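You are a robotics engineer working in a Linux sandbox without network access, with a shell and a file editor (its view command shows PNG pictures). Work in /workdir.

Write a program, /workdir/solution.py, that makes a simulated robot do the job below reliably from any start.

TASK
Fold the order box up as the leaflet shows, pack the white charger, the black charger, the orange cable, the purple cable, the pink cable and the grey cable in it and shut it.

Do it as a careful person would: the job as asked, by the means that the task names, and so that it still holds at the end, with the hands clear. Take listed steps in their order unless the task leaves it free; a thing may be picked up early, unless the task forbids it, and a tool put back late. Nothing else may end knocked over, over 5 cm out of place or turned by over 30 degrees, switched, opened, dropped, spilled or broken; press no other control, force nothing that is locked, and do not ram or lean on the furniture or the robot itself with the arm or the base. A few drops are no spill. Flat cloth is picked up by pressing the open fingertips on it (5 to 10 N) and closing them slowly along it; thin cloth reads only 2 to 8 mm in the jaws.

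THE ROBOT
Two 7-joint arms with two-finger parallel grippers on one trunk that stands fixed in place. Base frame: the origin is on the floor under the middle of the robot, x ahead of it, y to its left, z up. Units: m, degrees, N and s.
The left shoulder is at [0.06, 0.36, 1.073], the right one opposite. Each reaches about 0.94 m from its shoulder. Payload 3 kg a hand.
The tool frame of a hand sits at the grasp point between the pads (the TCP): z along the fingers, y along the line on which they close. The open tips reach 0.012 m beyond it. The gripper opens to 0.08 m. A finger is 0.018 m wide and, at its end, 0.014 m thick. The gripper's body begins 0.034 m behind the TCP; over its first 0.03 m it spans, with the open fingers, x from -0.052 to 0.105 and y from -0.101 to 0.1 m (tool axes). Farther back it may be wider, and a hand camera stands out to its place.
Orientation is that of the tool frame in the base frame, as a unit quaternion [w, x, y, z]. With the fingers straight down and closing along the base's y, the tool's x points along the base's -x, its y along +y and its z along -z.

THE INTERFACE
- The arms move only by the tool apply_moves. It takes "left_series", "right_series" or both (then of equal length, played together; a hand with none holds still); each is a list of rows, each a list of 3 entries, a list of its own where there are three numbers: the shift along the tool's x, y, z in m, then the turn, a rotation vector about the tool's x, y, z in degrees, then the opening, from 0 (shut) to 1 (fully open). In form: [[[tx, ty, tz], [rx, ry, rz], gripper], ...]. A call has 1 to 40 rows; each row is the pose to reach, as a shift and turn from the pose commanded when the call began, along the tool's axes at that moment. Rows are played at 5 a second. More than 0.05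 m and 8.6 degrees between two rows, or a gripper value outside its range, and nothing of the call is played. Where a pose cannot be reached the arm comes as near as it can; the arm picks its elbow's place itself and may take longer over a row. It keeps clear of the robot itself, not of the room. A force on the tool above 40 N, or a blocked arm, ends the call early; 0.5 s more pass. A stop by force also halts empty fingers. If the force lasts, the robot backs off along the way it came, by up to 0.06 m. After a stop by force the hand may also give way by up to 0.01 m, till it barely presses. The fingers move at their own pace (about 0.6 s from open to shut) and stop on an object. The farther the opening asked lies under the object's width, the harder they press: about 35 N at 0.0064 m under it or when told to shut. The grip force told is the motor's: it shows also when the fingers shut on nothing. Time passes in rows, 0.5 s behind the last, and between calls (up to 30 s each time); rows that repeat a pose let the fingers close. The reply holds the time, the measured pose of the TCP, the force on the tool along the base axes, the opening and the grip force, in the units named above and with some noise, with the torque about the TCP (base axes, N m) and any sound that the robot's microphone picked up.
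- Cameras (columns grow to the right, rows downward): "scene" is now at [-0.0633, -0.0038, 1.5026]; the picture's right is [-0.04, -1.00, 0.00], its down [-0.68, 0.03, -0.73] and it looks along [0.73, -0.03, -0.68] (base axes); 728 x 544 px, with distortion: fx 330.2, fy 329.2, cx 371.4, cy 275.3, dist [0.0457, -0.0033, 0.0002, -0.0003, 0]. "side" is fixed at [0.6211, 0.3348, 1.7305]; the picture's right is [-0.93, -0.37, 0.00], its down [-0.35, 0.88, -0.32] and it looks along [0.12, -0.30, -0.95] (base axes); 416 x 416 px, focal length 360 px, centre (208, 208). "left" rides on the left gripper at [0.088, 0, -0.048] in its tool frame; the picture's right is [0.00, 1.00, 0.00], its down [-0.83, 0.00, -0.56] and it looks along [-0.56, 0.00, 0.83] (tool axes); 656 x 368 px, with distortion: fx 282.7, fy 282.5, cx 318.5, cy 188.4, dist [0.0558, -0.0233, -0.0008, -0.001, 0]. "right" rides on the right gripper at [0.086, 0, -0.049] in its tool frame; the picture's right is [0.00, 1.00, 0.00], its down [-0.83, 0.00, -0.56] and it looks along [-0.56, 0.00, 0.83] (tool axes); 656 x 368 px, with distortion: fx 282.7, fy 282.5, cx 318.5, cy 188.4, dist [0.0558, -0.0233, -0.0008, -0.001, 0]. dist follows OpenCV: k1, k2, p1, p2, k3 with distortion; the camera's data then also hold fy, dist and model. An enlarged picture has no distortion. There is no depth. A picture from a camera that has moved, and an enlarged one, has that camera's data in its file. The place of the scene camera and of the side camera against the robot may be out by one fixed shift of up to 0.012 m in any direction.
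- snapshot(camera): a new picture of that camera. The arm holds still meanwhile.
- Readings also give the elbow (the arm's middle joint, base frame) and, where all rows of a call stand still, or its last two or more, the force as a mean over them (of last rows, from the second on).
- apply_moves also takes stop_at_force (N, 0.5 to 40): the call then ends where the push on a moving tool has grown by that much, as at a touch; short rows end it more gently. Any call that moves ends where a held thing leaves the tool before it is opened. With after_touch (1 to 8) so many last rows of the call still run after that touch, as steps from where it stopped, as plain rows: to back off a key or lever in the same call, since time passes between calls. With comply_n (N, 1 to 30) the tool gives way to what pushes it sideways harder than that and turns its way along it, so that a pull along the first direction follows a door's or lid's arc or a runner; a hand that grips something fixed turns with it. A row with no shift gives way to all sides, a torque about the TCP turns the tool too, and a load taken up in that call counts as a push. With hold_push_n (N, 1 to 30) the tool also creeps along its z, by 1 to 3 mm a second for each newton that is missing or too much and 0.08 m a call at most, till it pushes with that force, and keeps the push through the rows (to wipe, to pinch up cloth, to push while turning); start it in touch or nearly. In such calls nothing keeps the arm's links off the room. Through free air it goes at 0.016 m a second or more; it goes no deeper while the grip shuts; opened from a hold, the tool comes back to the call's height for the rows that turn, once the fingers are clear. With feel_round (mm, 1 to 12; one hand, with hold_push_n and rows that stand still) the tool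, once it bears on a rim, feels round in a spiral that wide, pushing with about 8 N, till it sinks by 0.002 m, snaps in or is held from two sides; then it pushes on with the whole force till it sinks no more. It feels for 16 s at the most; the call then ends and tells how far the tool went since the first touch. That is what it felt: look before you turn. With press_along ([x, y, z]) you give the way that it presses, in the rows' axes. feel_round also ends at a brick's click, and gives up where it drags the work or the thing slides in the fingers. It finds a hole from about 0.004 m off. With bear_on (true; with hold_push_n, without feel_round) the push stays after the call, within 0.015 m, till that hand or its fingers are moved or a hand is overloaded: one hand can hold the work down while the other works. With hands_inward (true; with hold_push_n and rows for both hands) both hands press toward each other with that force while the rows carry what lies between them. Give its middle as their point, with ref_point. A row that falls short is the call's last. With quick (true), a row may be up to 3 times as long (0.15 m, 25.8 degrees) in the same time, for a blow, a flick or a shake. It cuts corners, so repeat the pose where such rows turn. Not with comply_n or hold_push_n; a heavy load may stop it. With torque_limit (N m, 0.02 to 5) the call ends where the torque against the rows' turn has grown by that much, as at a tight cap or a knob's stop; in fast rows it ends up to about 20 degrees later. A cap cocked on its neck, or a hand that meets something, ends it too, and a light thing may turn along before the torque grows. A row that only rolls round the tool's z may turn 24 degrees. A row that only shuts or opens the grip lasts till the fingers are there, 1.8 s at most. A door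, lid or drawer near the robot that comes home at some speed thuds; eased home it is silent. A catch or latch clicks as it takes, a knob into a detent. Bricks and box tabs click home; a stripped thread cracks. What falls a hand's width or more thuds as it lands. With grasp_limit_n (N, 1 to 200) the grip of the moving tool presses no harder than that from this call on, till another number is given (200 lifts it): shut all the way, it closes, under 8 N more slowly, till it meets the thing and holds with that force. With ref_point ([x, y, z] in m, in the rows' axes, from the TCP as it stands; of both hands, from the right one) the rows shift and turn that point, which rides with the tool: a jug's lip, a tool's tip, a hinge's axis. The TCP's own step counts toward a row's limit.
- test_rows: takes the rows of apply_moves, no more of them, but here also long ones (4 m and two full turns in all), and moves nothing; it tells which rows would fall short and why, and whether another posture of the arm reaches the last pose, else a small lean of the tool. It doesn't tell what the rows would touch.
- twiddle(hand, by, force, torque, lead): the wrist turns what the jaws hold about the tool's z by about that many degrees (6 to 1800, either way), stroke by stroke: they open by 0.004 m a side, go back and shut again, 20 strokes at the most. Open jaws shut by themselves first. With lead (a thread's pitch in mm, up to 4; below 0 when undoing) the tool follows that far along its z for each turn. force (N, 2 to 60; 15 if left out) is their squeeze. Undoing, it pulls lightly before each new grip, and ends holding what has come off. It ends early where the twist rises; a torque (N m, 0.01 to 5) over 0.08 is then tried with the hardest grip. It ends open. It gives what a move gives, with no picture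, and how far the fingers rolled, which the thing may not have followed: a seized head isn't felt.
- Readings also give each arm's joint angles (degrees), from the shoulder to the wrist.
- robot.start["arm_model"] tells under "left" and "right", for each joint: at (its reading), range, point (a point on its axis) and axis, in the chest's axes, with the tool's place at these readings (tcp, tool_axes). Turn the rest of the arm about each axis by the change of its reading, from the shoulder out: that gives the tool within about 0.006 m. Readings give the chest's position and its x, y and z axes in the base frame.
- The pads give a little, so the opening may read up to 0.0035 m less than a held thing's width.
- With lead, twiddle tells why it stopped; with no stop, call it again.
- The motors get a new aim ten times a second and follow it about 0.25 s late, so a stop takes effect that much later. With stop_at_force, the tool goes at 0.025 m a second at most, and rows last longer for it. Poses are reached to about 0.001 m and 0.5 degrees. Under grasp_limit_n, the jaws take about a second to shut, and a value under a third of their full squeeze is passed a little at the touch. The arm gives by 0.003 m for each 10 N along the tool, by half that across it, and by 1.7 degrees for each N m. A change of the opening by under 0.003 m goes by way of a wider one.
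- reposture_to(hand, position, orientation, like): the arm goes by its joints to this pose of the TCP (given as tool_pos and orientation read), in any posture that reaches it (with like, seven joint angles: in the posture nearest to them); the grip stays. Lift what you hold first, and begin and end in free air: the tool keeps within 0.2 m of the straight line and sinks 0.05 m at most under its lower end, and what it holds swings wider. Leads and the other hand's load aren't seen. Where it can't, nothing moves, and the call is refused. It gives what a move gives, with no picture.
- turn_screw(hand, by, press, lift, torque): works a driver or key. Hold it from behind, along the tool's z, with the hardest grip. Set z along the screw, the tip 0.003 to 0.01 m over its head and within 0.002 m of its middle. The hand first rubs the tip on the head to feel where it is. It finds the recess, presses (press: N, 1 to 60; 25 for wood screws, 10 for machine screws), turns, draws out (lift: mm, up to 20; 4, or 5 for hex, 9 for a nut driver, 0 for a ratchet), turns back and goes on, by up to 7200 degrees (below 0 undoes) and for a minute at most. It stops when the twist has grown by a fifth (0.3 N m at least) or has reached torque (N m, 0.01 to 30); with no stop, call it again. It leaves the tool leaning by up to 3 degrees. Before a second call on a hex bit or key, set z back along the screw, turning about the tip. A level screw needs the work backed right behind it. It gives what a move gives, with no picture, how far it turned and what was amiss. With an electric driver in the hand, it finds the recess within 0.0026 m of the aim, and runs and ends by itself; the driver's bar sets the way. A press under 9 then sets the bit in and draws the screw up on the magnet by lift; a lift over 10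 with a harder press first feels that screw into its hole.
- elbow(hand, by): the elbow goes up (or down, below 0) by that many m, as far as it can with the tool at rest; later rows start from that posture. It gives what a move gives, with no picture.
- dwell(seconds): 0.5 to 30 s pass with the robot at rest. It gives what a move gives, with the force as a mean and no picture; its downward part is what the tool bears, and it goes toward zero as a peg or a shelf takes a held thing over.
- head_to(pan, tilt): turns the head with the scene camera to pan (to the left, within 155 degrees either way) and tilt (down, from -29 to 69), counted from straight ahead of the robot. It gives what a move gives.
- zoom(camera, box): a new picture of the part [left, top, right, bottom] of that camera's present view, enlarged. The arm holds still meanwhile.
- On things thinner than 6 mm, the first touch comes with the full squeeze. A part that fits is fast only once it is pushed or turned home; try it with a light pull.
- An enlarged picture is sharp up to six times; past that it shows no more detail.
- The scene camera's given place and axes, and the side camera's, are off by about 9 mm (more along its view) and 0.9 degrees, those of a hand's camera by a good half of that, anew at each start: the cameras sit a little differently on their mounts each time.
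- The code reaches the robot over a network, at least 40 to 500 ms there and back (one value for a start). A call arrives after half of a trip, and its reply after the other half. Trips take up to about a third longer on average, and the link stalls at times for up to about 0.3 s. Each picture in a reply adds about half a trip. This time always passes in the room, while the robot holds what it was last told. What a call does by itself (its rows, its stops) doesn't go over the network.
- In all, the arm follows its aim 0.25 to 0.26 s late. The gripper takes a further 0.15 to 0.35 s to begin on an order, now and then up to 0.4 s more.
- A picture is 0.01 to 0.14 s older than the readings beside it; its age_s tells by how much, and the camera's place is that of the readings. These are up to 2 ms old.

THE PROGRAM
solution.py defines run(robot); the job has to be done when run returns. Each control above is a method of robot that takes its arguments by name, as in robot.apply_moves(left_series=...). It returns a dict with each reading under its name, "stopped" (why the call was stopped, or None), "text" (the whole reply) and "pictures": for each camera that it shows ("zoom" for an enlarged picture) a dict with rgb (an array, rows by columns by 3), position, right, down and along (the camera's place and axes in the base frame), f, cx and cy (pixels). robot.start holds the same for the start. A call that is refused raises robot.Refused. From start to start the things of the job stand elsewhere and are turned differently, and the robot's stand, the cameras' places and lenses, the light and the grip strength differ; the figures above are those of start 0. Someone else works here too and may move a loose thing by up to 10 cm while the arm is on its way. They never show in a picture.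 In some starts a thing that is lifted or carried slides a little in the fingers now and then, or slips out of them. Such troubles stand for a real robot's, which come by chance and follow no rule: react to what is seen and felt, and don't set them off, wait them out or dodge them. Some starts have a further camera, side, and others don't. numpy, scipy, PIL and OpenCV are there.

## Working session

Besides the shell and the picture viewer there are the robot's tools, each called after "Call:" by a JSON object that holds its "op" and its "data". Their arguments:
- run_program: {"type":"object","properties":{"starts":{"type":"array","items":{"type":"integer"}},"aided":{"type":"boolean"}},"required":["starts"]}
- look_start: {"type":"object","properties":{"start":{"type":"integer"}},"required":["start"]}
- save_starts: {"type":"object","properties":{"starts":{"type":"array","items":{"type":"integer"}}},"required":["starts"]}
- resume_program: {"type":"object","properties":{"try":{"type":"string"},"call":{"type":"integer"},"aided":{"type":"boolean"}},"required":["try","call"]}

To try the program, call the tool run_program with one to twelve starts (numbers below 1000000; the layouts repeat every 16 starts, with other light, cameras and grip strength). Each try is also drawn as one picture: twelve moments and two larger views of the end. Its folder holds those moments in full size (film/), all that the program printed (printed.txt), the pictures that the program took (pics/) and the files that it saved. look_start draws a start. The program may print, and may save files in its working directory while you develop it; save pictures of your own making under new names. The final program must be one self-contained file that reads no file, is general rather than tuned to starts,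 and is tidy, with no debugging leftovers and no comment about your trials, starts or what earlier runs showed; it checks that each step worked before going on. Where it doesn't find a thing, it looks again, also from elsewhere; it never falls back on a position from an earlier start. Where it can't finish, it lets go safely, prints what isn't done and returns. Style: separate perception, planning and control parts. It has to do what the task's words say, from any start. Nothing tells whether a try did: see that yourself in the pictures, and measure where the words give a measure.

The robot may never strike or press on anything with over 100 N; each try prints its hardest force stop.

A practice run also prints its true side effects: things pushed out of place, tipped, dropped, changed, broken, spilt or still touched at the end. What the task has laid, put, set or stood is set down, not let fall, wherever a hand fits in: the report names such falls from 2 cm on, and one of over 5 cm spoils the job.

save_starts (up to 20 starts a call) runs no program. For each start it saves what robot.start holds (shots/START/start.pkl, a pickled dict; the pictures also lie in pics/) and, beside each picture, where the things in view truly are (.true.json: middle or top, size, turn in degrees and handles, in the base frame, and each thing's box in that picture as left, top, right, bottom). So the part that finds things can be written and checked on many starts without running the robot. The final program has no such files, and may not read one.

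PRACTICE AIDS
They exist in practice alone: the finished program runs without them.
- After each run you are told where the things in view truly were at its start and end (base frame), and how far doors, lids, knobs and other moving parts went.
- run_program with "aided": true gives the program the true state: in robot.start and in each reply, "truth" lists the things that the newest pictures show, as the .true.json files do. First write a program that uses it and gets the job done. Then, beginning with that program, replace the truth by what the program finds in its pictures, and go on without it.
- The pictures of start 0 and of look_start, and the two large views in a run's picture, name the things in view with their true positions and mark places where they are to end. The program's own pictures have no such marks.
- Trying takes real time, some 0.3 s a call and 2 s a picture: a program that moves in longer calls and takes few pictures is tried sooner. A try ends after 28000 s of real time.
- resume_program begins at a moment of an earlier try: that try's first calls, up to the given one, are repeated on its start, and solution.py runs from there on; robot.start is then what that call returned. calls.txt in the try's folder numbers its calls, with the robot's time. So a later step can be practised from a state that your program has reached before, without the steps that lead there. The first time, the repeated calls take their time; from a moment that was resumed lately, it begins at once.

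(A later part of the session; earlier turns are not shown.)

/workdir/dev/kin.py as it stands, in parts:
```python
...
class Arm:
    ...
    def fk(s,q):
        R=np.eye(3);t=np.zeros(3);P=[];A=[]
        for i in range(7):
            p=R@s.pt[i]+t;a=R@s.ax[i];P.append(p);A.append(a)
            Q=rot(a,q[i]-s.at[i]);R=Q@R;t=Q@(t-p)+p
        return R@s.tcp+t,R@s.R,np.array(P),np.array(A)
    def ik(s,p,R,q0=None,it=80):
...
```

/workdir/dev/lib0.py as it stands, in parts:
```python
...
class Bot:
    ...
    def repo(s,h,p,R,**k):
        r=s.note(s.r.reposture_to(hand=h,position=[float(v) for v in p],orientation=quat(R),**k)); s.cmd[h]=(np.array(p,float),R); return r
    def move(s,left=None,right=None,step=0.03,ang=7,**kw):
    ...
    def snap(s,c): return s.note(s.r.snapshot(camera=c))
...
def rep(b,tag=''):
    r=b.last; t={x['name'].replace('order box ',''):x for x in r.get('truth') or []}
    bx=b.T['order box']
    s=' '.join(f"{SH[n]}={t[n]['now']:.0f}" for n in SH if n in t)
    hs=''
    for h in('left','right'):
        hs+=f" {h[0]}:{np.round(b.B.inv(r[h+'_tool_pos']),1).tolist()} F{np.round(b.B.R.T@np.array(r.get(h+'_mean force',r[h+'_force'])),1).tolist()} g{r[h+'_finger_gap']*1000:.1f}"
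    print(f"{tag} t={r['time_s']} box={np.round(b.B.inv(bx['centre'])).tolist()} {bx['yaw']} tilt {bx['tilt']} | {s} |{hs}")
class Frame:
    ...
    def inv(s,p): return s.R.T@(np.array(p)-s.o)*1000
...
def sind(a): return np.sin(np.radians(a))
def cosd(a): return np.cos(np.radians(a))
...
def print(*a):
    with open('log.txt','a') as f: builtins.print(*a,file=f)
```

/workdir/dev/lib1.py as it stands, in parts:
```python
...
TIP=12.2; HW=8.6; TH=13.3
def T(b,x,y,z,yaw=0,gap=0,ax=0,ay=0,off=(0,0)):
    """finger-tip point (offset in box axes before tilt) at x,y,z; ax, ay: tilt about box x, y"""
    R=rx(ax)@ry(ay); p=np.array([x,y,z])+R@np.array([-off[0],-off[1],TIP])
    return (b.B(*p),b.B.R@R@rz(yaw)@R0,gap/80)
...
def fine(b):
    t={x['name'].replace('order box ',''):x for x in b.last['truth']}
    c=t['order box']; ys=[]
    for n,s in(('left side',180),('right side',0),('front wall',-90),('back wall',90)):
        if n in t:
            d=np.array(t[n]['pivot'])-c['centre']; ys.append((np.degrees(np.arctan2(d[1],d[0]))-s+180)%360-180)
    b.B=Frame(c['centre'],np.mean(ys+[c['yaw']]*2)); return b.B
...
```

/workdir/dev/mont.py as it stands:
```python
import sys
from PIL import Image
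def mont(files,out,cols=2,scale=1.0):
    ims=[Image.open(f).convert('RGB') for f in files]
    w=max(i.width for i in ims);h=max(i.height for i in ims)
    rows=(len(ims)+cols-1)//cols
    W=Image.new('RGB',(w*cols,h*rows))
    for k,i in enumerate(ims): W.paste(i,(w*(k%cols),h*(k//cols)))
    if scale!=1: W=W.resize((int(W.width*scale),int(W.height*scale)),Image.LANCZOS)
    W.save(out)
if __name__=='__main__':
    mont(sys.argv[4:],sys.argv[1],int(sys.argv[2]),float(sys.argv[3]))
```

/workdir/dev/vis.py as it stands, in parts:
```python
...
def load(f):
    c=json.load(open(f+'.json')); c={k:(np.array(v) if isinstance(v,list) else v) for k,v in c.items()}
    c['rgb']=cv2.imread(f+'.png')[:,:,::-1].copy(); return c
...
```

```bash
cd /workdir; dev/lg
```

```text
s t=290.9 box=[0,0,1] 17 | LS=88 RS=88 LBE=92 RBE=93 FW=88 WT=77 IW=72 | l:[0.4,74.8,17.1] F[0,-0.1,0.2] g0 r:[1.3,-79.8,39.3] F[-0.2,0.8,2] g31.8
open t=295.8 box=[-2,-3,1] 17 | RS=89 LBE=92 RBE=92 FW=88 WT=82 IW=75 | l:[0.1,136,81.1] F[-0.1,0.2,-0.1] g79.8 r:[-1.2,-77.7,24.7] F[-0,-0.6,2.3] g27.9
p t=297.9 box=[-2,1,1] 17 | RS=88 LBE=92 RBE=92 FW=90 WT=70 IW=110 | l:[-0,136.1,81.1] F[-0.1,0.1,0.1] g79.8 r:[-1.4,-82.5,24.3] F[-0,0.8,2.8] g9.6
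light t=299.5 box=[-2,1,1] 17 | RS=88 LBE=92 RBE=92 FW=90 WT=70 IW=110 | l:[-0,136.1,81.1] F[-0.3,-0.1,-0] g79.8 r:[-1.4,-82.3,24.2] F[-0.3,-0.3,2.8] g9.5
8.4
z14 t=301.1 box=[-2,1,1] 17 | RS=88 LBE=92 RBE=92 FW=90 WT=71 IW=109 | l:[-0,136.1,81.2] F[-0.1,-0.3,0.1] g79.8 r:[-1.4,-82.3,24.1] F[-1.3,0.5,8.2] g9.5
z10 t=302.6 box=[-2,1,1] 17 | RS=89 LBE=92 RBE=92 FW=90 WT=74 IW=106 | l:[-0.1,136.1,81.2] F[0.1,-0.1,-0.2] g79.8 r:[-0.9,-82.2,21.4] F[-0.3,-0.2,12.2] g9.5
z6 t=304.2 box=[-2,1,1] 17 | RS=89 LBE=92 RBE=92 FW=90 WT=79 IW=102 | l:[-0.2,136.1,81.3] F[-0.2,-0.4,0.2] g79.8 r:[-0.9,-82.2,19.9] F[-1.1,0.3,16.1] g9.5
   txt: ['heard: click,click']
z2 t=305.8 box=[-2,1,1] 17 | RS=89 LBE=92 RBE=92 FW=90 WT=80 IW=100 | l:[-0.3,136.2,81.4] F[-0.1,0,-0.1] g79.8 r:[-0.7,-82.2,19.6] F[-5.4,-0.8,22.9] g9.5
z-2 t=307.3 box=[-2,1,1] 17 | RS=89 LBE=92 RBE=92 FW=90 WT=82 IW=98 | l:[-0.5,136.3,81.7] F[-0.1,0.1,0.2] g79.8 r:[-0.5,-82.1,19.4] F[-9.9,-1.4,31.1] g9.5
z-5 t=308.7 box=[-2,2,2] 17 | RS=89 LBE=92 RBE=92 FW=90 WT=88 IW=93 | l:[-0.5,136.3,81.8] F[-0,0.1,0] g79.8 r:[-0.2,-82.3,19] F[-12,0.1,34.6] g9.6
open t=311.7 box=[-1,0,2] 17 | LFE=90 RFE=90 LBE=92 RBE=92 FW=89 WT=88 IW=91 | l:[0.3,136,81.3] F[-0.1,0,-0.1] g79.8 r:[0.3,-83.6,19.1] F[-0.1,-0.1,1.2] g23.7
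up t=314.1 box=[-2,1,2] 17 | LFE=90 RFE=90 LBE=92 RBE=92 FW=89 WT=89 IW=90 | l:[0.3,136,81.3] F[-0,0.2,0.1] g79.8 r:[-1.7,-83.2,22.2] F[0.3,-0.1,0] g23.7
154 314.2 s zoom
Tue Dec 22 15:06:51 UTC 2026
```

```bash
cd /workdir; cat dev/kin.py dev/vis.py dev/lay.py; ls shots/2 shots/2/pics; python -c "
import pickle;s=pickle.load(open('shots/2/start.pkl','rb'));print([ (j['at'],j['range']) for j in s['arm_model']['left']['joints']] if 'joints' in s['arm_model']['left'] else s['arm_model']['left'])"
```

```text
import numpy as np, pickle
from scipy.spatial.transform import Rotation as Ro
def rot(axis,deg):
    a=np.asarray(axis,float); a=a/np.linalg.norm(a); t=np.radians(deg)
    K=np.array([[0,-a[2],a[1]],[a[2],0,-a[0]],[-a[1],a[0],0]])
    return np.eye(3)+np.sin(t)*K+(1-np.cos(t))*K@K
class Arm:
    def __init__(s,start,hand):
        m=start['arm_model'][hand]
        s.at=np.array(m['at']); s.rng=np.array(m['range']); c=np.array(start['chest position'])
        s.pt=np.array(m['point'])+c; s.ax=np.array(m['axis']); s.tcp=np.array(m['tcp'])+c; s.R=np.array(m['tool_axes']).T
    def fk(s,q):
        R=np.eye(3);t=np.zeros(3);P=[];A=[]
        for i in range(7):
            p=R@s.pt[i]+t;a=R@s.ax[i];P.append(p);A.append(a)
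            Q=rot(a,q[i]-s.at[i]);R=Q@R;t=Q@(t-p)+p
        return R@s.tcp+t,R@s.R,np.array(P),np.array(A)
    def ik(s,p,R,q0=None,it=80):
        q=np.array(s.at if q0 is None else q0,float)
        for k in range(it):
            pp,RR,P,A=s.fk(q)
            e=np.r_[p-pp,0.3*Ro.from_matrix(R@RR.T).as_rotvec()]
            if np.linalg.norm(e)<2e-4: break
            J=np.vstack([np.cross(A,pp-P).T,0.3*A.T])
            mid=s.rng.mean(1);half=(s.rng[:,1]-s.rng[:,0])/2
            w=np.clip(1-(np.abs(q-mid)/half)**8,0.02,1)
            dq=w*((J).T@np.linalg.solve((J*w)@J.T+1e-4*np.eye(6),e))
            dq=np.degrees(dq); dq*=min(1,15/np.abs(dq).max())
            q=np.clip(q+dq,s.rng[:,0],s.rng[:,1])
        return q,np.linalg.norm(e)
if __name__=='__main__':
    np.set_printoptions(precision=3,suppress=True,linewidth=200)
    d=pickle.load(open('shots/0/start.pkl','rb'))
    R0=np.diag([-1.,1,-1])
    for h in('left','right'):
        a=Arm(d,h)
        for y in (0.45,0.3,0.15,0,-0.15,-0.3,-0.45):
            out=[]
            for z in (0.76,0.86,0.96):
                best=0
                for x in np.arange(0.4,1.0,0.01):
                    q,e=a.ik(np.array([x,y,z]),R0)
                    if e<1e-3: best=x
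                out.append(round(best,2))
            print(h,y,out)
import numpy as np, json, cv2
def load(f):
    c=json.load(open(f+'.json')); c={k:(np.array(v) if isinstance(v,list) else v) for k,v in c.items()}
    c['rgb']=cv2.imread(f+'.png')[:,:,::-1].copy(); return c
def proj(c,P):
    d=np.asarray(P)-c['position']; z=d@c['along']; x=d@c['right']/z; y=d@c['down']/z
    if 'dist' in c:
        k1,k2,p1,p2,k3=c['dist']; r=x*x+y*y; s=1+k1*r+k2*r*r+k3*r**3
        x,y=x*s+2*p1*x*y+p2*(r+2*x*x),y*s+p1*(r+2*y*y)+2*p2*x*y
    return np.stack([c['f']*x+c['cx'],c.get('fy',c['f'])*y+c['cy']],-1)
def ortho(c,o,ex,ey,xr,yr,res):
    X,Y=np.meshgrid(np.arange(*xr,res),np.arange(*yr,res))
    P=o+X[...,None]*ex+Y[...,None]*ey
    uv=proj(c,P).astype(np.float32)-0.5
    return cv2.remap(c['rgb'],uv[...,0],uv[...,1],cv2.INTER_CUBIC)
import json,glob,numpy as np
def layout(s):
    T={}
    for f in glob.glob(f'shots/{s}/pics/*.true.json'):
        for t in json.load(open(f))['things']: T[t['name']]=t
    return T
if __name__=='__main__':
  for s in range(16):
    T=layout(s); b=T['order box']
    print(s,b['centre'][:2],b['yaw'],' | '.join(f"{n[:2]} {t['centre'][0]:.2f} {t['centre'][1]:.2f}" for n,t in sorted(T.items()) if 'order' not in n))
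shots/2:
pics
start.pkl

shots/2/pics:
000_left.json
000_left.png
000_left.true.json
000_right.json
000_right.png
000_right.true.json
000_scene.json
000_scene.png
000_scene.true.json
000_side.json
000_side.png
000_side.true.json
{'at': [32.1, -1.51, 4.16, 126.44, 0.13, 55.07, 36.17], 'range': [[-164.0, 164.0], [-99.0, 99.0], [-164.0, 164.0], [6.0, 174.0], [-164.0, 164.0], [-33.0, 179.0], [-209.0, 119.0]], 'point': [[0.06, 0.36, 0.0], [0.06, 0.36, 0.0], [0.0529, 0.3644, 0.3159], [0.1194, 0.3157, 0.3181], [0.4116, 0.1018, 0.1658], [0.4116, 0.1018, 0.1658], [0.4826, 0.0499, 0.0588]], 'axis': [[0.0, 0.0, -1.0], [0.5314, 0.8472, 0.0], [0.0223, -0.014, -0.9997], [0.5913, 0.8064, 0.0019], [-0.6618, 0.4839, 0.5726], [0.5903, 0.8072, 0.0], [0.0, 0.0, 1.0]], 'slides': [False, False, False, False, False, False, False], 'tcp': [0.4826, 0.0499, -0.0412], 'tool_axes': [[-1.0, 0.0, 0.0], [0.0, 1.0, 0.0001], [0.0, 0.0, -1.0]]}
```

```bash
cd /workdir; python dev/mont.py /tmp/m.png 4 0.55 $(for i in $(seq 0 15); do echo shots/$i/pics/*scene.png; done)
```

```text
(no output)
```

View /tmp/m.png

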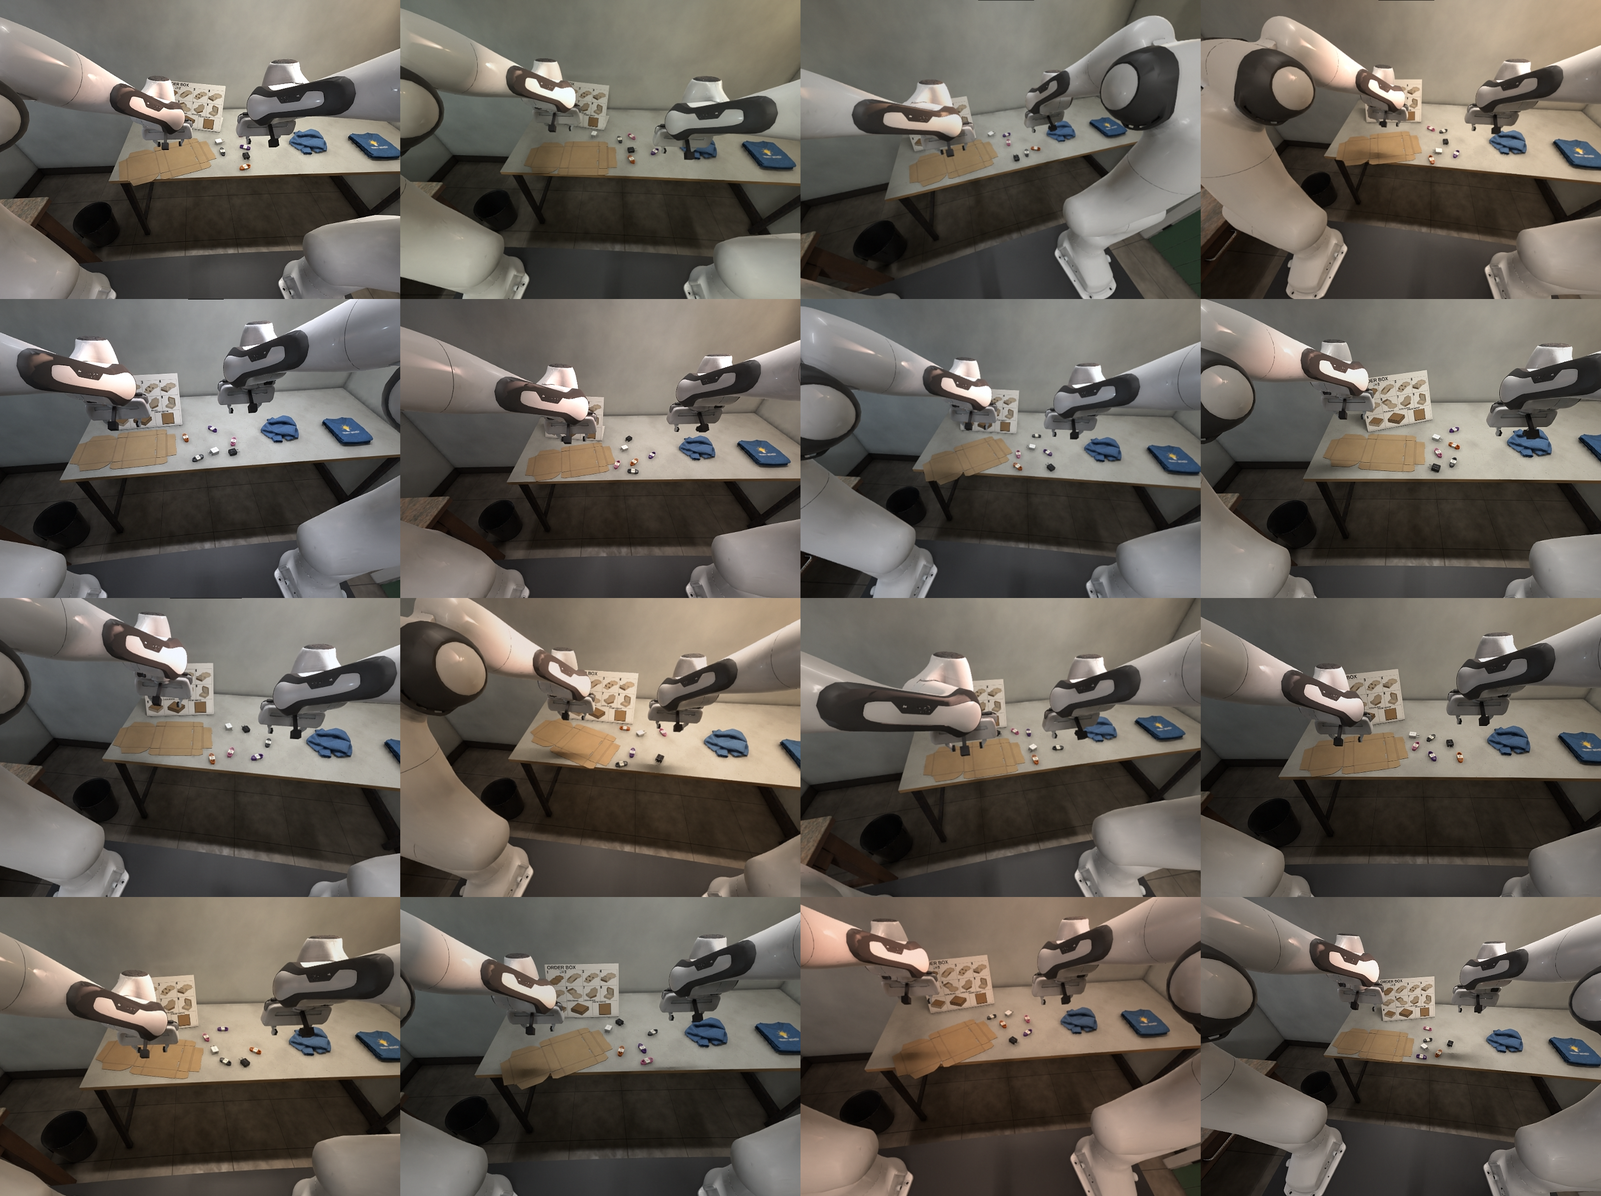

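```bash
cd /workdir; cat >> dev/lib1.py <<'E'
def G(b,tip,a,cam,gap):
    a=np.array(a,float); a/=np.linalg.norm(a); x=np.array(cam,float); x=x-a*(a@x); x/=np.linalg.norm(x)
    return (b.B(*(np.array(tip)-a*TIP)),b.B.R@np.stack([x,np.cross(a,x),a],1),gap/80)
def U(a): return np.array([0,cosd(a),sind(a)])
def N(a): return np.array([0,-sind(a),cosd(a)])
X=np.array([1.,0,0])
def lidpt(bw,lid,l,n=0): return np.array([0,86.5,1.5])+50*U(bw)+l*U(bw+lid)+n*N(bw+lid)
def flappose(b,bw,lid,fl,gap,out=0):
    t=bw+lid+fl; a=-X*cosd(15)-U(t)*sind(15)
    return G(b,lidpt(bw,lid,163.5)+23*U(t)+60*X-a*out,a,U(t),gap)
def wingpose(b,sx,bw,lid,w,gap,out=0,l=100):
    d=sx*X*cosd(w)+N(bw+lid)*sind(w)
    return G(b,lidpt(bw,lid,l)+sx*87*X+d*(22+out),-d,U(bw+lid),gap)
def clamppose(b,sx,bw,lid,x,l=118,n=25):
    return G(b,lidpt(bw,lid,l,n)+sx*x*X,-sx*X,U(bw+lid-68),0)
E
cat > /tmp/k.py <<'E'
import sys; sys.path.insert(0,'dev')
exec(open('dev/lib0.py').read().split('import builtins')[0]); exec(open('dev/lib1.py').read())
from kin import Arm
d=pickle.load(open('shots/2/start.pkl','rb'))
A={h:Arm(d,h) for h in('left','right')}
print(A['right'].rng)
class B: pass
b=B(); b.B=Frame((0.64,0),90)
def path(h,ps,name):
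    rng=np.random.default_rng(0); res=[]
    for k in range(25):
        q0=A[h].rng.mean(1)+rng.uniform(-.6,.6,7)*np.diff(A[h].rng)[:,0]/2
        Q=[];ok=True
        for p,R,g in ps:
            q0,e=A[h].ik(p,R,q0); Q.append(q0); ok&=e<1e-3
            if not ok: break
        if ok:
            Q=np.array(Q); m=min((Q-A[h].rng[:,0]).min(),(A[h].rng[:,1]-Q).min()); res.append((m,Q))
    res.sort(key=lambda t:-t[0]); print(name,len(res))
    for m,Q in res[:3]: print('  ',round(m),np.round(Q[0]),np.round(Q[-1]),np.round(A[h].fk(Q[0])[2][3],2),np.round(A[h].fk(Q[-1])[2][3],2))
path('left',[flappose(b,a,0,0,0) for a in range(0,91,15)]+[flappose(b,90,0,a,0) for a in range(15,121,15)],'flap')
for h,sx in(('left',1),('right',-1)):
    path(h,[wingpose(b,sx,48,0,w,0) for w in range(0,106,15)],'wing'+h)
    path(h,[clamppose(b,sx,bw,l,88) for bw,l in((48,0),(70,0),(90,0),(90,20),(90,45),(90,70))],'clamp'+h)
E
python /tmp/k.py
```

```text
[[-164.  164.]
 [ -99.   99.]
 [-164.  164.]
 [   6.  174.]
 [-164.  164.]
 [ -33.  179.]
 [-209.  119.]]
flap 0
wingleft 15
   35 [ -4.  31.   8. 139.  93.  85. -32.] [27. 38.  4. 94.  7. 97. 23.] [0.29 0.36 1.3 ] [0.29 0.24 1.27]
   34 [-30.  36.  33. 140.  85.  72. -32.] [11. 41. 23. 94. -3. 97. 30.] [0.29 0.44 1.29] [0.31 0.28 1.26]
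   34 [ 11.  31.  -6. 140.  96.  92. -32.] [ 39.  39. -10.  94.  13.  98.  17.] [0.29 0.33 1.3 ] [0.27 0.21 1.27]
clampleft 16
   34 [-22.  29.  29. 140.  91.  76. -97.] [-12.  59.  21.  94.  80.  75.  32.] [0.28 0.4  1.31] [0.37 0.39 1.17]
   34 [-10.  27.  18. 140.  94.  81. -97.] [-5. 58. 13. 93. 86. 80. 32.] [0.27 0.37 1.32] [0.37 0.37 1.17]
   34 [-38.  36.  45. 140.  85.  66. -97.] [-20.  63.  31.  94.  73.  69.  33.] [0.28 0.46 1.29] [0.37 0.43 1.16]
wingright 15
   35 [ -4.  31.   8. 139.  92.  85. -32.] [27. 38.  4. 94.  7. 97. 22.] [ 0.29 -0.36  1.3 ] [ 0.29 -0.24  1.27]
   34 [-30.  36.  33. 140.  85.  72. -32.] [11. 41. 23. 94. -3. 97. 30.] [ 0.29 -0.44  1.29] [ 0.31 -0.28  1.26]
   34 [ 11.  31.  -6. 140.  96.  92. -32.] [ 39.  39. -10.  94.  13.  98.  17.] [ 0.29 -0.32  1.3 ] [ 0.27 -0.21  1.27]
clampright 16
   34 [-22.  29.  29. 140.  91.  76. -97.] [-12.  59.  21.  94.  80.  75.  32.] [ 0.28 -0.4   1.31] [ 0.37 -0.39  1.17]
   34 [-10.  27.  18. 140.  94.  81. -97.] [-5. 58. 13. 93. 86. 80. 32.] [ 0.27 -0.37  1.32] [ 0.37 -0.37  1.17]
   34 [-38.  36.  45. 140.  85.  66. -97.] [-19.  63.  30.  94.  73.  69.  33.] [ 0.28 -0.46  1.29] [ 0.37 -0.42  1.16]
```

```bash
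cd /workdir; cat > dev/e11.py <<'E'
def run(robot):
    b=Bot(robot); b.snap('right'); fine(b); rep(b,'s')
    b.move(left=[T(b,0,130,200,yaw=-90,gap=80,ax=-25)],right=[T(b,0,-83,13,gap=24)])
    b.move(right=[T(b,0,-83,13,gap=0)]+W*3,grasp_limit_n=200)
    old=b.B; b.B=Frame((0.64,0),90)
    p,R,g=flappose(b,0,0,0,50,60)
    b.repo('left',p+[0,0,0.2],R,like=[-22,25,29,145,91,76,-80]); 
    b.move(left=[(p+[0,0.12,0.2],R,g)])
    pts=[]
    for u in np.linspace(0.1,1,10):
        b.B=Frame(old.o[:2]*(1-u)+np.array([0.64,0])*u,old.yaw*(1-u)+90*u); pts.append(T(b,0,-83,14,gap=0))
    b.move(right=pts+W*2,ang=4); b.snap('scene'); rep(b,'moved'); fine(b)
    b.move(left=[flappose(b,0,0,0,50,60),flappose(b,0,0,0,50)]+W); b.snap('left'); rep(b,'at flap'); print(b.last['left_joint angles'])
    b.move(left=[flappose(b,0,0,0,0)]+W*3); rep(b,'pinched')
    b.move(left=[flappose(b,a,a/30,0,0) for a in range(5,91,5)]+W*3); b.snap('scene'); rep(b,'bw90');print(b.last['left_joint angles'])
    b.move(left=[flappose(b,a,3,0,0) for a in range(85,49,-5)]+[flappose(b,50,3,a,0) for a in range(7,120,7)]+W*3); b.snap('scene'); rep(b,'fl119');print(b.last['left_joint angles'])
    b.move(left=[flappose(b,48,1,a,0) for a in range(112,60,-7)]+[flappose(b,48,1,63,24)]+W*3+[flappose(b,48,1,63,24,110)]); b.snap('scene'); rep(b,'rel')
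    b.move(right=[T(b,0,-83,14,gap=30)]+W*3+[T(b,0,-83,90,gap=30),T(b,-200,-20,160,gap=60)]); b.snap('scene'); b.snap('side'); rep(b,'free')
E
cat dev/lib0.py dev/lib1.py dev/e11.py > solution.py
```

```text
(no output)
```

Call:
{"op": "resume_program", "data": {"try": "031_start2", "call": 154, "aided": true}}

```text
start 2: the program ran to its end; ended at 355 s after 19 calls; force stops 0; side effects: none; picture: runs/032_start2/film.png
truly, at the start (base frame, m): order box middle [0.726, 0.013, 0.741], turned 8.0 degrees; white charger middle [0.91, -0.201, 0.752], turned -64.0 degrees; order box inside top [0.725, 0.014, 0.743], turned 8.0 degrees; black charger middle [0.62, -0.296, 0.752], turned -2.0 degrees; orange cable middle [0.661, -0.453, 0.749], turned -118.0 degrees; purple cable middle [0.867, -0.306, 0.749], turned -79.0 degrees; pink cable middle [0.776, -0.293, 0.749], turned 168.0 degrees; grey cable middle [0.639, -0.378, 0.749], turned 163.0 degrees; order box left back ear middle [0.595, 0.106, 0.741], turned to 0.0 degrees (shut 90.0, open 0.0); order box left side middle [0.61, -0.004, 0.741], turned to 0.0 degrees (shut 90.0, open 0.0); order box left lid wing middle [0.589, 0.217, 0.741], turned to 0.0 degrees (shut 90.0, open 0.0); order box left front ear middle [0.626, -0.115, 0.741], turned to -0.0 degrees (shut 90.0, open 0.0); order box back wall middle [0.71, 0.123, 0.741], turned to -0.0 degrees (shut 90.0, open 0.0); order box lid middle [0.695, 0.229, 0.741], turned to 0.0 degrees (shut 90.0, open 0.0); order box inner wall middle [0.75, -0.154, 0.741], turned to -0.0 degrees (shut 90.0, open 0.0); order box front wall middle [0.742, -0.098, 0.741], turned to -0.0 degrees (shut 90.0, open 0.0)
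truly, at the end (base frame, m): order box middle [0.638, 0.0, 0.741], turned 90.0 degrees; white charger middle [0.91, -0.201, 0.752], turned -64.0 degrees; order box inside top [0.636, 0.0, 0.743], turned 90.0 degrees; black charger middle [0.62, -0.296, 0.752], turned -2.0 degrees; orange cable middle [0.661, -0.453, 0.749], turned -118.0 degrees; purple cable middle [0.867, -0.306, 0.749], turned -79.0 degrees; pink cable middle [0.776, -0.293, 0.749], turned 168.0 degrees; grey cable middle [0.639, -0.378, 0.749], turned 163.0 degrees; order box right lid wing middle [0.436, 0.107, 0.81], turned to -10.1 degrees (shut 90.0, open 0.0); order box left side middle [0.638, -0.091, 0.767], turned to 89.2 degrees (shut 90.0, open 0.0); order box lid flap middle [0.379, 0.0, 0.882], turned to 57.7 degrees (shut 90.0, open 0.0); order box left front ear middle [0.722, -0.062, 0.767], turned to 89.6 degrees (shut 90.0, open 0.0); order box left back ear middle [0.556, -0.063, 0.767], turned to 91.4 degrees (shut 90.0, open 0.0); order box lid middle [0.441, 0.0, 0.811], turned to 15.9 degrees (shut 90.0, open 0.0); order box wall top middle [0.722, 0.001, 0.792], turned to 87.2 degrees (shut 90.0, open 0.0); order box right back ear middle [0.556, 0.064, 0.767], turned to 92.1 degrees (shut 90.0, open 0.0)
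truly, parts that move: order box left back ear turns from 90 (shut) to 0 (open) degrees: 0 at the start, 0 to 92.1 on the way, 91.4 at the end; order box left side turns from 90 (shut) to 0 (open) degrees: 0 at the start, 0 to 89.2 on the way, 89.2 at the end; order box left lid wing turns from 90 (shut) to 0 (open) degrees: 0 at the start, 0 to 0 on the way, 0 at the end; order box left front ear turns from 90 (shut) to 0 (open) degrees: -0 at the start, -0 to 89.6 on the way, 89.6 at the end; order box back wall turns from 90 (shut) to 0 (open) degrees: -0 at the start, -0.4 to -0 on the way, -0 at the end; order box lid turns from 90 (shut) to 0 (open) degrees: 0 at the start, 0 to 34.1 on the way, 15.9 at the end; order box inner wall turns from 90 (shut) to 0 (open) degrees: -0 at the start, -0 to 110.4 on the way, 92.3 at the end; order box front wall turns from 90 (shut) to 0 (open) degrees: -0 at the start, -0 to 90.5 on the way, 89.5 at the end
```

```bash
cd /workdir; dev/lg; d=$(ls -d runs/*|tail -1); python dev/mont.py /tmp/m.png 3 0.7 $d/pics/*scene*.png $d/pics/*left*.png
```

```text
s t=314.2 box=[0,0,2] 17 | LFE=90 RFE=90 LBE=92 RBE=92 FW=89 WT=89 IW=90 | l:[1.2,135.5,80.8] F[-0.6,-0.7,-0.1] g80.1 r:[0.7,-83.6,22.3] F[0.4,-0.4,-0.3] g23.6
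   txt: ['left hand out of reach,approached as far as the arm can: row 1 (row 1: joint 2,4 at its end (1 is at the shoulder); short by 0.029 m and 0 degrees)']
   STOP short
moved t=328 box=[1,1,2] 90 | LS=89 RS=89 LFE=90 RFE=90 LBE=91 FW=90 WT=89 IW=92 | l:[129.9,341,201.8] F[-0.4,-0,0.4] g71.8 r:[-0.7,-81.9,27.6] F[0.1,0.1,0] g9.1
at flap t=331 box=[-1,-0,2] 90 | LS=89 LFE=90 RFE=90 FW=90 WT=89 IW=92 | l:[71.7,329.7,1.9] F[-0.1,0.5,0.3] g50.1 r:[-1.5,-82.9,27.6] F[0.3,0.8,0.3] g9.4
[-64.9,90.2,44.3,147.2,85.3,27.3,-122.8]
pinched t=333.5 box=[0,0,2] 90 | LS=89 LFE=90 RFE=90 FW=90 WT=89 IW=92 | l:[72,329.7,1.8] F[-0.1,-0.2,0] g2.3 r:[-1.2,-82.8,27.5] F[-0,-0,0] g9.4
   txt: ['the right forearm leant on something,up to 25 N']
bw90 t=338.9 box=[3,-8,9] 82 tilt 5 | LS=89 LFE=90 RFE=90 FW=90 WT=88 IW=92 FL=-2 | l:[70.9,87.7,244.5] F[7.5,27.8,4.5] g3.2 r:[-9.7,-90.4,33.5] F[-10.4,-1.6,6.4] g10.7
[-53.2,38.6,73,130.1,63.9,41.8,48.7]
   txt: ['the right forearm leant on something,up to 24 N']
fl119 t=346.3 box=[1,4,5] 90 tilt 2 | LFE=90 RFE=90 FW=90 WT=89 IW=92 LID=34 RW=-26 FL=110 | l:[72.1,190.8,174.5] F[-2.3,-6.9,-1] g2.4 r:[0.7,-80.1,27] F[2,6.9,1] g9.5
[-49.1,44.6,61.1,137.2,62.3,57,110.3]
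rel t=350.8 box=[-1,-0,2] 90 | LS=89 RS=89 LFE=90 RFE=90 FW=90 WT=88 IW=92 RW=-10 | l:[180,209.9,212.4] F[-0.2,-0.4,-0.5] g24.4 r:[-1,-83.5,27.6] F[0.6,-0.8,-1] g9.5
free t=354.6 box=[-1,1,1] 90 | LS=89 LFE=90 LBE=91 RBE=92 WT=87 LID=16 RW=-10 FL=58 | l:[179.6,210,212.4] F[0.2,0.2,0.1] g24.4 r:[-200.2,-17.6,176.9] F[-1.1,-0.3,0.3] g60.1
173 354.8 s snapshot
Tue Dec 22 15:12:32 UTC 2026
```

View /tmp/m.png

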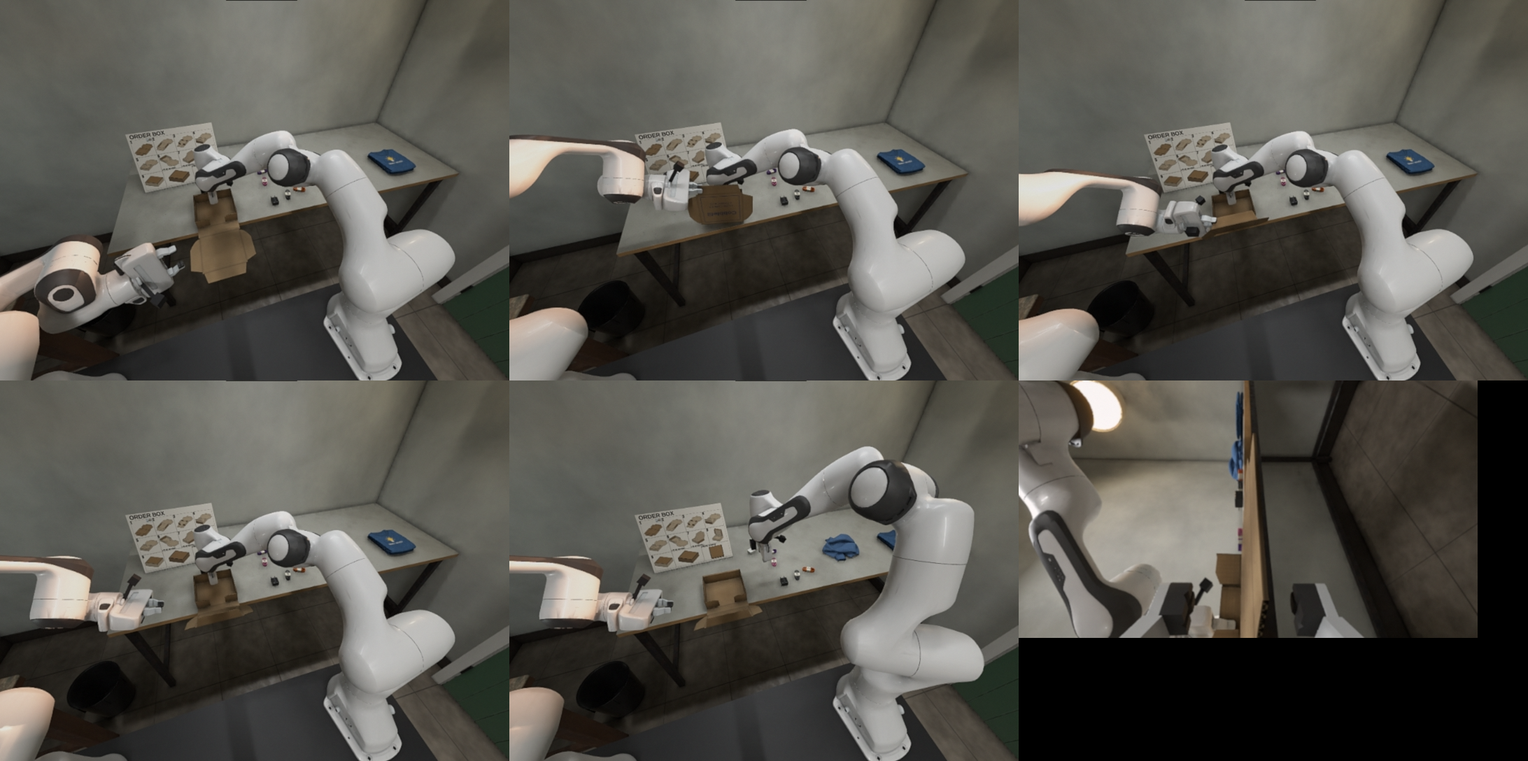

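```bash
cd /workdir; sed -i 's/a=-X\*cosd(15)-U(t)\*sind(15)/a=-X*cosd(35)-U(t)*sind(35)/; s/+23\*U(t)+60\*X/+21*U(t)+58*X/' dev/lib1.py
cat >> dev/lib1.py <<'E'
def lidang(b):
    t={x['name'].replace('order box ',''):x for x in b.last['truth']}
    if 'lid' not in t: print('no lid'); t=b.T
    p=b.B.inv(t['lid']['pivot']); bw=np.degrees(np.arctan2(p[2]-1.5,p[1]-86.5))
    if 'back wall' in t: bw=t['back wall']['now']
    print('bw,lid',bw,t['lid']['now']); return bw,t['lid']['now']
E
cat > dev/e11.py <<'E'
def run(robot):
    b=Bot(robot); b.snap('right'); fine(b); rep(b,'s')
    b.move(left=[T(b,0,130,200,yaw=-90,gap=80,ax=-25)],right=[T(b,0,-83,13,gap=24)])
    b.move(right=[T(b,0,-83,13,gap=0)]+W*3,grasp_limit_n=200)
    C=np.array([0.64,0.05]); Y=70
    old=b.B; b.B=Frame(C,Y)
    p,R,g=flappose(b,0,0,0,50,50)
    b.repo('left',p+[0,0,0.12],R,like=[-30,40,20,145,91,76,-100]); print(b.last['left_joint angles'])
    pts=[]
    for u in np.linspace(0.1,1,10):
        b.B=Frame(old.o[:2]*(1-u)+C*u,old.yaw*(1-u)+Y*u); pts.append(T(b,0,-83,14,gap=0))
    b.move(right=pts+W*2,ang=4); b.snap('scene'); rep(b,'moved'); fine(b)
    b.move(left=[flappose(b,0,0,0,50,50),flappose(b,0,0,0,50)]+W); b.snap('left'); rep(b,'at flap'); print(b.last['left_joint angles'])
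    b.move(left=[flappose(b,0,0,0,0)]+W*3); rep(b,'pinched')
    b.move(left=[flappose(b,a,a/30,0,0) for a in range(5,91,5)]+W*3); b.snap('scene'); rep(b,'bw90');print(b.last['left_joint angles']); lidang(b)
    b.move(left=[flappose(b,a,3,0,0) for a in range(85,49,-5)]+[flappose(b,50,3,a,0) for a in range(7,120,7)]+W*3); b.snap('scene'); rep(b,'fl119');print(b.last['left_joint angles']); lidang(b)
    b.move(left=[flappose(b,48,1,a,0) for a in range(112,60,-7)]+[flappose(b,48,1,63,24)]+W*3+[flappose(b,48,1,63,24,110)]); b.snap('scene'); rep(b,'rel')
    b.move(right=[T(b,0,-83,14,gap=30)]+W*3+[T(b,0,-83,90,gap=30),T(b,-200,-20,160,gap=60)]); b.snap('side'); b.snap('scene'); rep(b,'free')
    fine(b); bw,lid=lidang(b)
    P=lambda sx,*a: wingpose(b,sx,bw,lid,*a)
    b.repo('right',*P(-1,0,60,70)[:2],like=[-4,31,8,139,92,85,-32]); print(b.last['right_joint angles'])
    b.move(left=[(b.B(230,230,180),None,None),P(1,0,60,70)]); print(b.last['left_joint angles'])
    b.snap('left');b.snap('right')
    b.move(left=[P(1,0,60,70),P(1,0,60),P(1,0,0)]+W*4,right=[P(-1,0,60,70),P(-1,0,60),P(-1,0,0)]+W*4); b.snap('scene'); rep(b,'wings')
    for h,sx in(('left',1),('right',-1)):
        b.move(**{h:[P(sx,w,0) for w in range(7,106,7)]+W*2}); b.snap('scene'); rep(b,'w105'); print(b.last[h+'_joint angles'])
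        b.move(**{h:[P(sx,w,0) for w in range(98,55,-7)]+[P(sx,56,24)]+W*3+[P(sx,56,24,50),P(sx,30,24,70),P(sx,0,0,70)]}); rep(b,'rel')
    b.snap('scene'); rep(b,'end'); lidang(b)
E
cat dev/lib0.py dev/lib1.py dev/e11.py > solution.py
```

```text
(no output)
```

Call:
{"op": "resume_program", "data": {"try": "031_start2", "call": 154, "aided": true}}

```text
start 2: the program crashed; ended at 336 s after 11 calls; force stops 0; side effects: order box front is still touched; order box inner is still touched; order box flap is still touched; picture: runs/033_start2/film.png
truly, at the start (base frame, m): order box middle [0.726, 0.013, 0.741], turned 8.0 degrees; white charger middle [0.91, -0.201, 0.752], turned -64.0 degrees; order box inside top [0.725, 0.014, 0.743], turned 8.0 degrees; black charger middle [0.62, -0.296, 0.752], turned -2.0 degrees; orange cable middle [0.661, -0.453, 0.749], turned -118.0 degrees; purple cable middle [0.867, -0.306, 0.749], turned -79.0 degrees; pink cable middle [0.776, -0.293, 0.749], turned 168.0 degrees; grey cable middle [0.639, -0.378, 0.749], turned 163.0 degrees; order box left back ear middle [0.595, 0.106, 0.741], turned to 0.0 degrees (shut 90.0, open 0.0); order box left side middle [0.61, -0.004, 0.741], turned to 0.0 degrees (shut 90.0, open 0.0); order box left lid wing middle [0.589, 0.217, 0.741], turned to 0.0 degrees (shut 90.0, open 0.0); order box left front ear middle [0.626, -0.115, 0.741], turned to -0.0 degrees (shut 90.0, open 0.0); order box back wall middle [0.71, 0.123, 0.741], turned to -0.0 degrees (shut 90.0, open 0.0); order box lid middle [0.695, 0.229, 0.741], turned to 0.0 degrees (shut 90.0, open 0.0); order box inner wall middle [0.75, -0.154, 0.741], turned to -0.0 degrees (shut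 90.0, open 0.0); order box front wall middle [0.742, -0.098, 0.741], turned to -0.0 degrees (shut 90.0, open 0.0)
truly, at the end (base frame, m): order box middle [0.641, 0.051, 0.742], turned 69.0 degrees; white charger middle [0.91, -0.201, 0.752], turned -64.0 degrees; order box inside top [0.639, 0.052, 0.743], turned 69.0 degrees; black charger middle [0.62, -0.296, 0.752], turned -2.0 degrees; orange cable middle [0.661, -0.453, 0.749], turned -118.0 degrees; purple cable middle [0.867, -0.306, 0.749], turned -79.0 degrees; pink cable middle [0.776, -0.293, 0.749], turned 168.0 degrees; grey cable middle [0.639, -0.378, 0.749], turned 163.0 degrees; order box front wall middle [0.721, 0.019, 0.767], turned to 89.5 degrees (shut 90.0, open 0.0); order box inner wall middle [0.715, 0.022, 0.767], turned to 91.6 degrees (shut 90.0, open 0.0); order box wall top middle [0.718, 0.02, 0.792], turned to 89.0 degrees (shut 90.0, open 0.0); order box left front ear middle [0.695, -0.038, 0.767], turned to 89.6 degrees (shut 90.0, open 0.0); order box right front ear middle [0.741, 0.079, 0.768], turned to 89.6 degrees (shut 90.0, open 0.0); order box lid flap middle [0.563, 0.081, 0.975], turned to -0.2 degrees (shut 90.0, open 0.0); order box right lid wing middle [0.597, 0.182, 0.877], turned to 0.3 degrees (shut 90.0, open 0.0); order box left side middle [0.607, -0.034, 0.767], turned to 89.2 degrees (shut 90.0, open 0.0)
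truly, parts that move: order box left back ear turns from 90 (shut) to 0 (open) degrees: 0 at the start, 0 to 91.5 on the way, 91.4 at the end; order box left side turns from 90 (shut) to 0 (open) degrees: 0 at the start, 0 to 89.2 on the way, 89.2 at the end; order box left lid wing turns from 90 (shut) to 0 (open) degrees: 0 at the start, 0 to 0.1 on the way, 0.1 at the end; order box left front ear turns from 90 (shut) to 0 (open) degrees: -0 at the start, -0 to 89.6 on the way, 89.6 at the end; order box back wall turns from 90 (shut) to 0 (open) degrees: -0 at the start, -0 to -0 on the way, -0 at the end; order box lid turns from 90 (shut) to 0 (open) degrees: 0 at the start, 0 to 0 on the way, 0 at the end; order box inner wall turns from 90 (shut) to 0 (open) degrees: -0 at the start, -0 to 91.6 on the way, 91.6 at the end; order box front wall turns from 90 (shut) to 0 (open) degrees: -0 at the start, -0 to 89.6 on the way, 89.5 at the end
Traceback (most recent call last):
  File "solution.py", line 248, in run
    b.move(left=[flappose(b,a,a/30,0,0) for a in range(5,91,5)]+W*3); b.snap('scene'); rep(b,'bw90');print(b.last['left_joint angles']); lidang(b)
                                                                                                                                         ~~~~~~^^^
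  File "solution.py", line 231, in lidang
    p=b.B.inv(t['lid']['pivot']); bw=np.degrees(np.arctan2(p[2]-1.5,p[1]-86.5))
              ~^^^^^^^
KeyError: 'lid'
```

```bash
cd /workdir; dev/lg; d=$(ls -d runs/*|tail -1); python dev/mont.py /tmp/m.png 4 0.55 $d/pics/*scene*.png $d/pics/*left*.png $d/pics/*right*.png
```

```text
s t=314.2 box=[0,0,2] 17 | LFE=90 RFE=90 LBE=92 RBE=92 FW=89 WT=89 IW=90 | l:[1.5,135.4,81.1] F[-0.4,0.2,-1.4] g80.1 r:[0.8,-83.8,22.3] F[0.5,0.5,-0.1] g23.7
[-40.7,22.3,12.8,160.9,76.3,84.8,-91.2]
moved t=326.4 box=[1,3,2] 70 | LS=89 RS=89 LFE=90 RFE=90 FW=90 WT=89 IW=92 | l:[109,356.5,121.2] F[-0.1,0.2,0.3] g80.1 r:[0.3,-81.1,27.4] F[0,-0,0.3] g9.4
at flap t=328.7 box=[0,0,2] 70 | LS=89 LFE=90 RFE=90 FW=90 WT=89 IW=92 | l:[66.8,329,1.1] F[-0.7,0.1,-0.5] g50 r:[-1,-83.8,27.4] F[0.2,-0.6,-0.5] g9.4
[-36,50.9,14.9,146.6,82.1,75.8,-104.5]
pinched t=331 box=[0,-1,2] 70 | LS=89 LFE=90 RFE=90 FW=90 WT=89 IW=92 | l:[67,329,1.1] F[-0,0.1,0.1] g2.9 r:[-0.9,-83.9,27.3] F[0.1,-0.1,-0.3] g9.4
   txt: ['the right forearm leant on something,up to 8 N']
bw90 t=335.7 box=[0,-3,2] 69 | LS=89 LFE=90 RFE=90 FW=90 WT=89 IW=92 | l:[68.1,78,244.1] F[0.9,7.8,2.3] g2.9 r:[-3.1,-86.1,26.5] F[-3,-0.4,-0.6] g9.4
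[-18.4,21.2,28.5,113.2,45.9,71.1,55.8]
no lid
165 335.8 s snapshot
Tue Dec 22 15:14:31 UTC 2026
```

View /tmp/m.png

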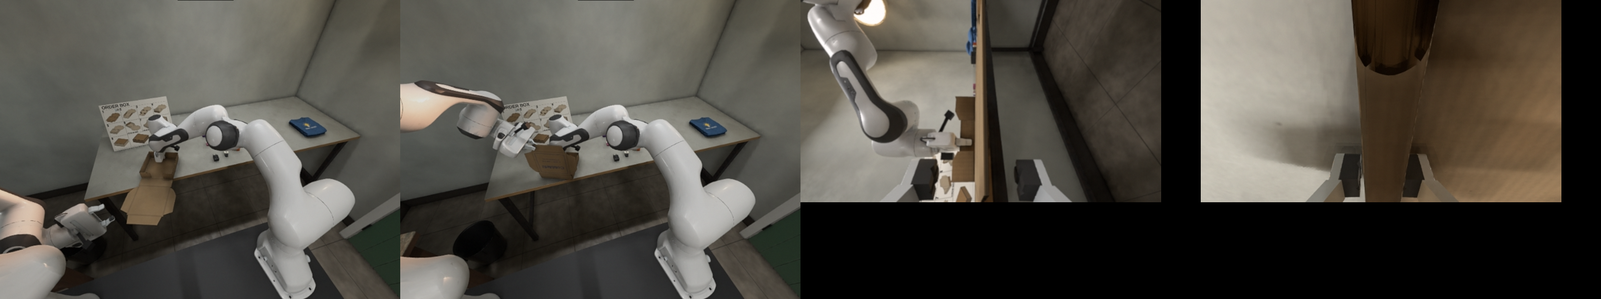

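```bash
cd /workdir; python - <<'E'
import re
s=open('dev/lib1.py').read()
s=s.replace("    if 'lid' not in t: print('no lid'); t=b.T\n","    if 'lid' not in t:\n        print('no lid',t.get('back wall',{}).get('now'),b.B.inv(t['lid flap']['pivot']) if 'lid flap' in t else None); return 45,0\n")
open('dev/lib1.py','w').write(s)
s=open('dev/e11.py').read()
s=s.replace("T(b,0,-83,13,","T(b,-40,-83,22,ay=-15,").replace("T(b,0,-83,14,","T(b,-40,-83,23,ay=-15,").replace("T(b,0,-83,90,","T(b,-40,-83,90,ay=-15,")
open('dev/e11.py','w').write(s)
E
cat dev/lib0.py dev/lib1.py dev/e11.py > solution.py
```

```text
(no output)
```

Call:
{"op": "resume_program", "data": {"try": "031_start2", "call": 154, "aided": true}}

```text
start 2: the program ran to its end; ended at 387 s after 31 calls; force stops 0; side effects: none; picture: runs/034_start2/film.png
truly, at the start (base frame, m): order box middle [0.726, 0.013, 0.741], turned 8.0 degrees; white charger middle [0.91, -0.201, 0.752], turned -64.0 degrees; order box inside top [0.725, 0.014, 0.743], turned 8.0 degrees; black charger middle [0.62, -0.296, 0.752], turned -2.0 degrees; orange cable middle [0.661, -0.453, 0.749], turned -118.0 degrees; purple cable middle [0.867, -0.306, 0.749], turned -79.0 degrees; pink cable middle [0.776, -0.293, 0.749], turned 168.0 degrees; grey cable middle [0.639, -0.378, 0.749], turned 163.0 degrees; order box left back ear middle [0.595, 0.106, 0.741], turned to 0.0 degrees (shut 90.0, open 0.0); order box left side middle [0.61, -0.004, 0.741], turned to 0.0 degrees (shut 90.0, open 0.0); order box left lid wing middle [0.589, 0.217, 0.741], turned to 0.0 degrees (shut 90.0, open 0.0); order box left front ear middle [0.626, -0.115, 0.741], turned to -0.0 degrees (shut 90.0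, open 0.0); order box back wall middle [0.71, 0.123, 0.741], turned to -0.0 degrees (shut 90.0, open 0.0); order box lid middle [0.695, 0.229, 0.741], turned to 0.0 degrees (shut 90.0, open 0.0); order box inner wall middle [0.75, -0.154, 0.741], turned to -0.0 degrees (shut 90.0, open 0.0); order box front wall middle [0.742, -0.098, 0.741], turned to -0.0 degrees (shut 90.0, open 0.0)
truly, at the end (base frame, m): order box middle [0.637, 0.051, 0.741], turned 70.0 degrees; white charger middle [0.91, -0.201, 0.752], turned -64.0 degrees; order box inside top [0.635, 0.052, 0.743], turned 70.0 degrees; black charger middle [0.62, -0.296, 0.752], turned -2.0 degrees; orange cable middle [0.661, -0.453, 0.749], turned -118.0 degrees; purple cable middle [0.867, -0.306, 0.749], turned -79.0 degrees; pink cable middle [0.776, -0.293, 0.749], turned 168.0 degrees; grey cable middle [0.639, -0.378, 0.749], turned 163.0 degrees; order box left lid wing middle [0.422, 0.024, 0.826], turned to 52.2 degrees (shut 90.0, open 0.0); order box right lid wing middle [0.49, 0.21, 0.826], turned to 52.4 degrees (shut 90.0, open 0.0); order box left back ear middle [0.537, 0.019, 0.767], turned to 91.4 degrees (shut 90.0, open 0.0); order box lid middle [0.451, 0.119, 0.811], turned to 4.7 degrees (shut 90.0, open 0.0); order box right back ear middle [0.581, 0.139, 0.767], turned to 92.0 degrees (shut 90.0, open 0.0); order box lid flap middle [0.388, 0.141, 0.877], turned to 59.8 degrees (shut 90.0, open 0.0); order box back wall middle [0.535, 0.088, 0.754], turned to 29.2 degrees (shut 90.0, open 0.0); order box left side middle [0.606, -0.035, 0.767], turned to 89.1 degrees (shut 90.0, open 0.0)
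truly, parts that move: order box left back ear turns from 90 (shut) to 0 (open) degrees: 0 at the start, 0 to 91.5 on the way, 91.4 at the end; order box left side turns from 90 (shut) to 0 (open) degrees: 0 at the start, 0 to 89.2 on the way, 89.1 at the end; order box left lid wing turns from 90 (shut) to 0 (open) degrees: 0 at the start, -0.3 to 102.3 on the way, 52.2 at the end; order box left front ear turns from 90 (shut) to 0 (open) degrees: -0 at the start, -0 to 89.6 on the way, 89.6 at the end; order box back wall turns from 90 (shut) to 0 (open) degrees: -0 at the start, -0 to 29.4 on the way, 29.2 at the end; order box lid turns from 90 (shut) to 0 (open) degrees: 0 at the start, 0 to 20 on the way, 4.7 at the end; order box inner wall turns from 90 (shut) to 0 (open) degrees: -0 at the start, -0 to 91.9 on the way, 91.7 at the end; order box front wall turns from 90 (shut) to 0 (open) degrees: -0 at the start, -0 to 89.6 on the way, 89.5 at the end
```

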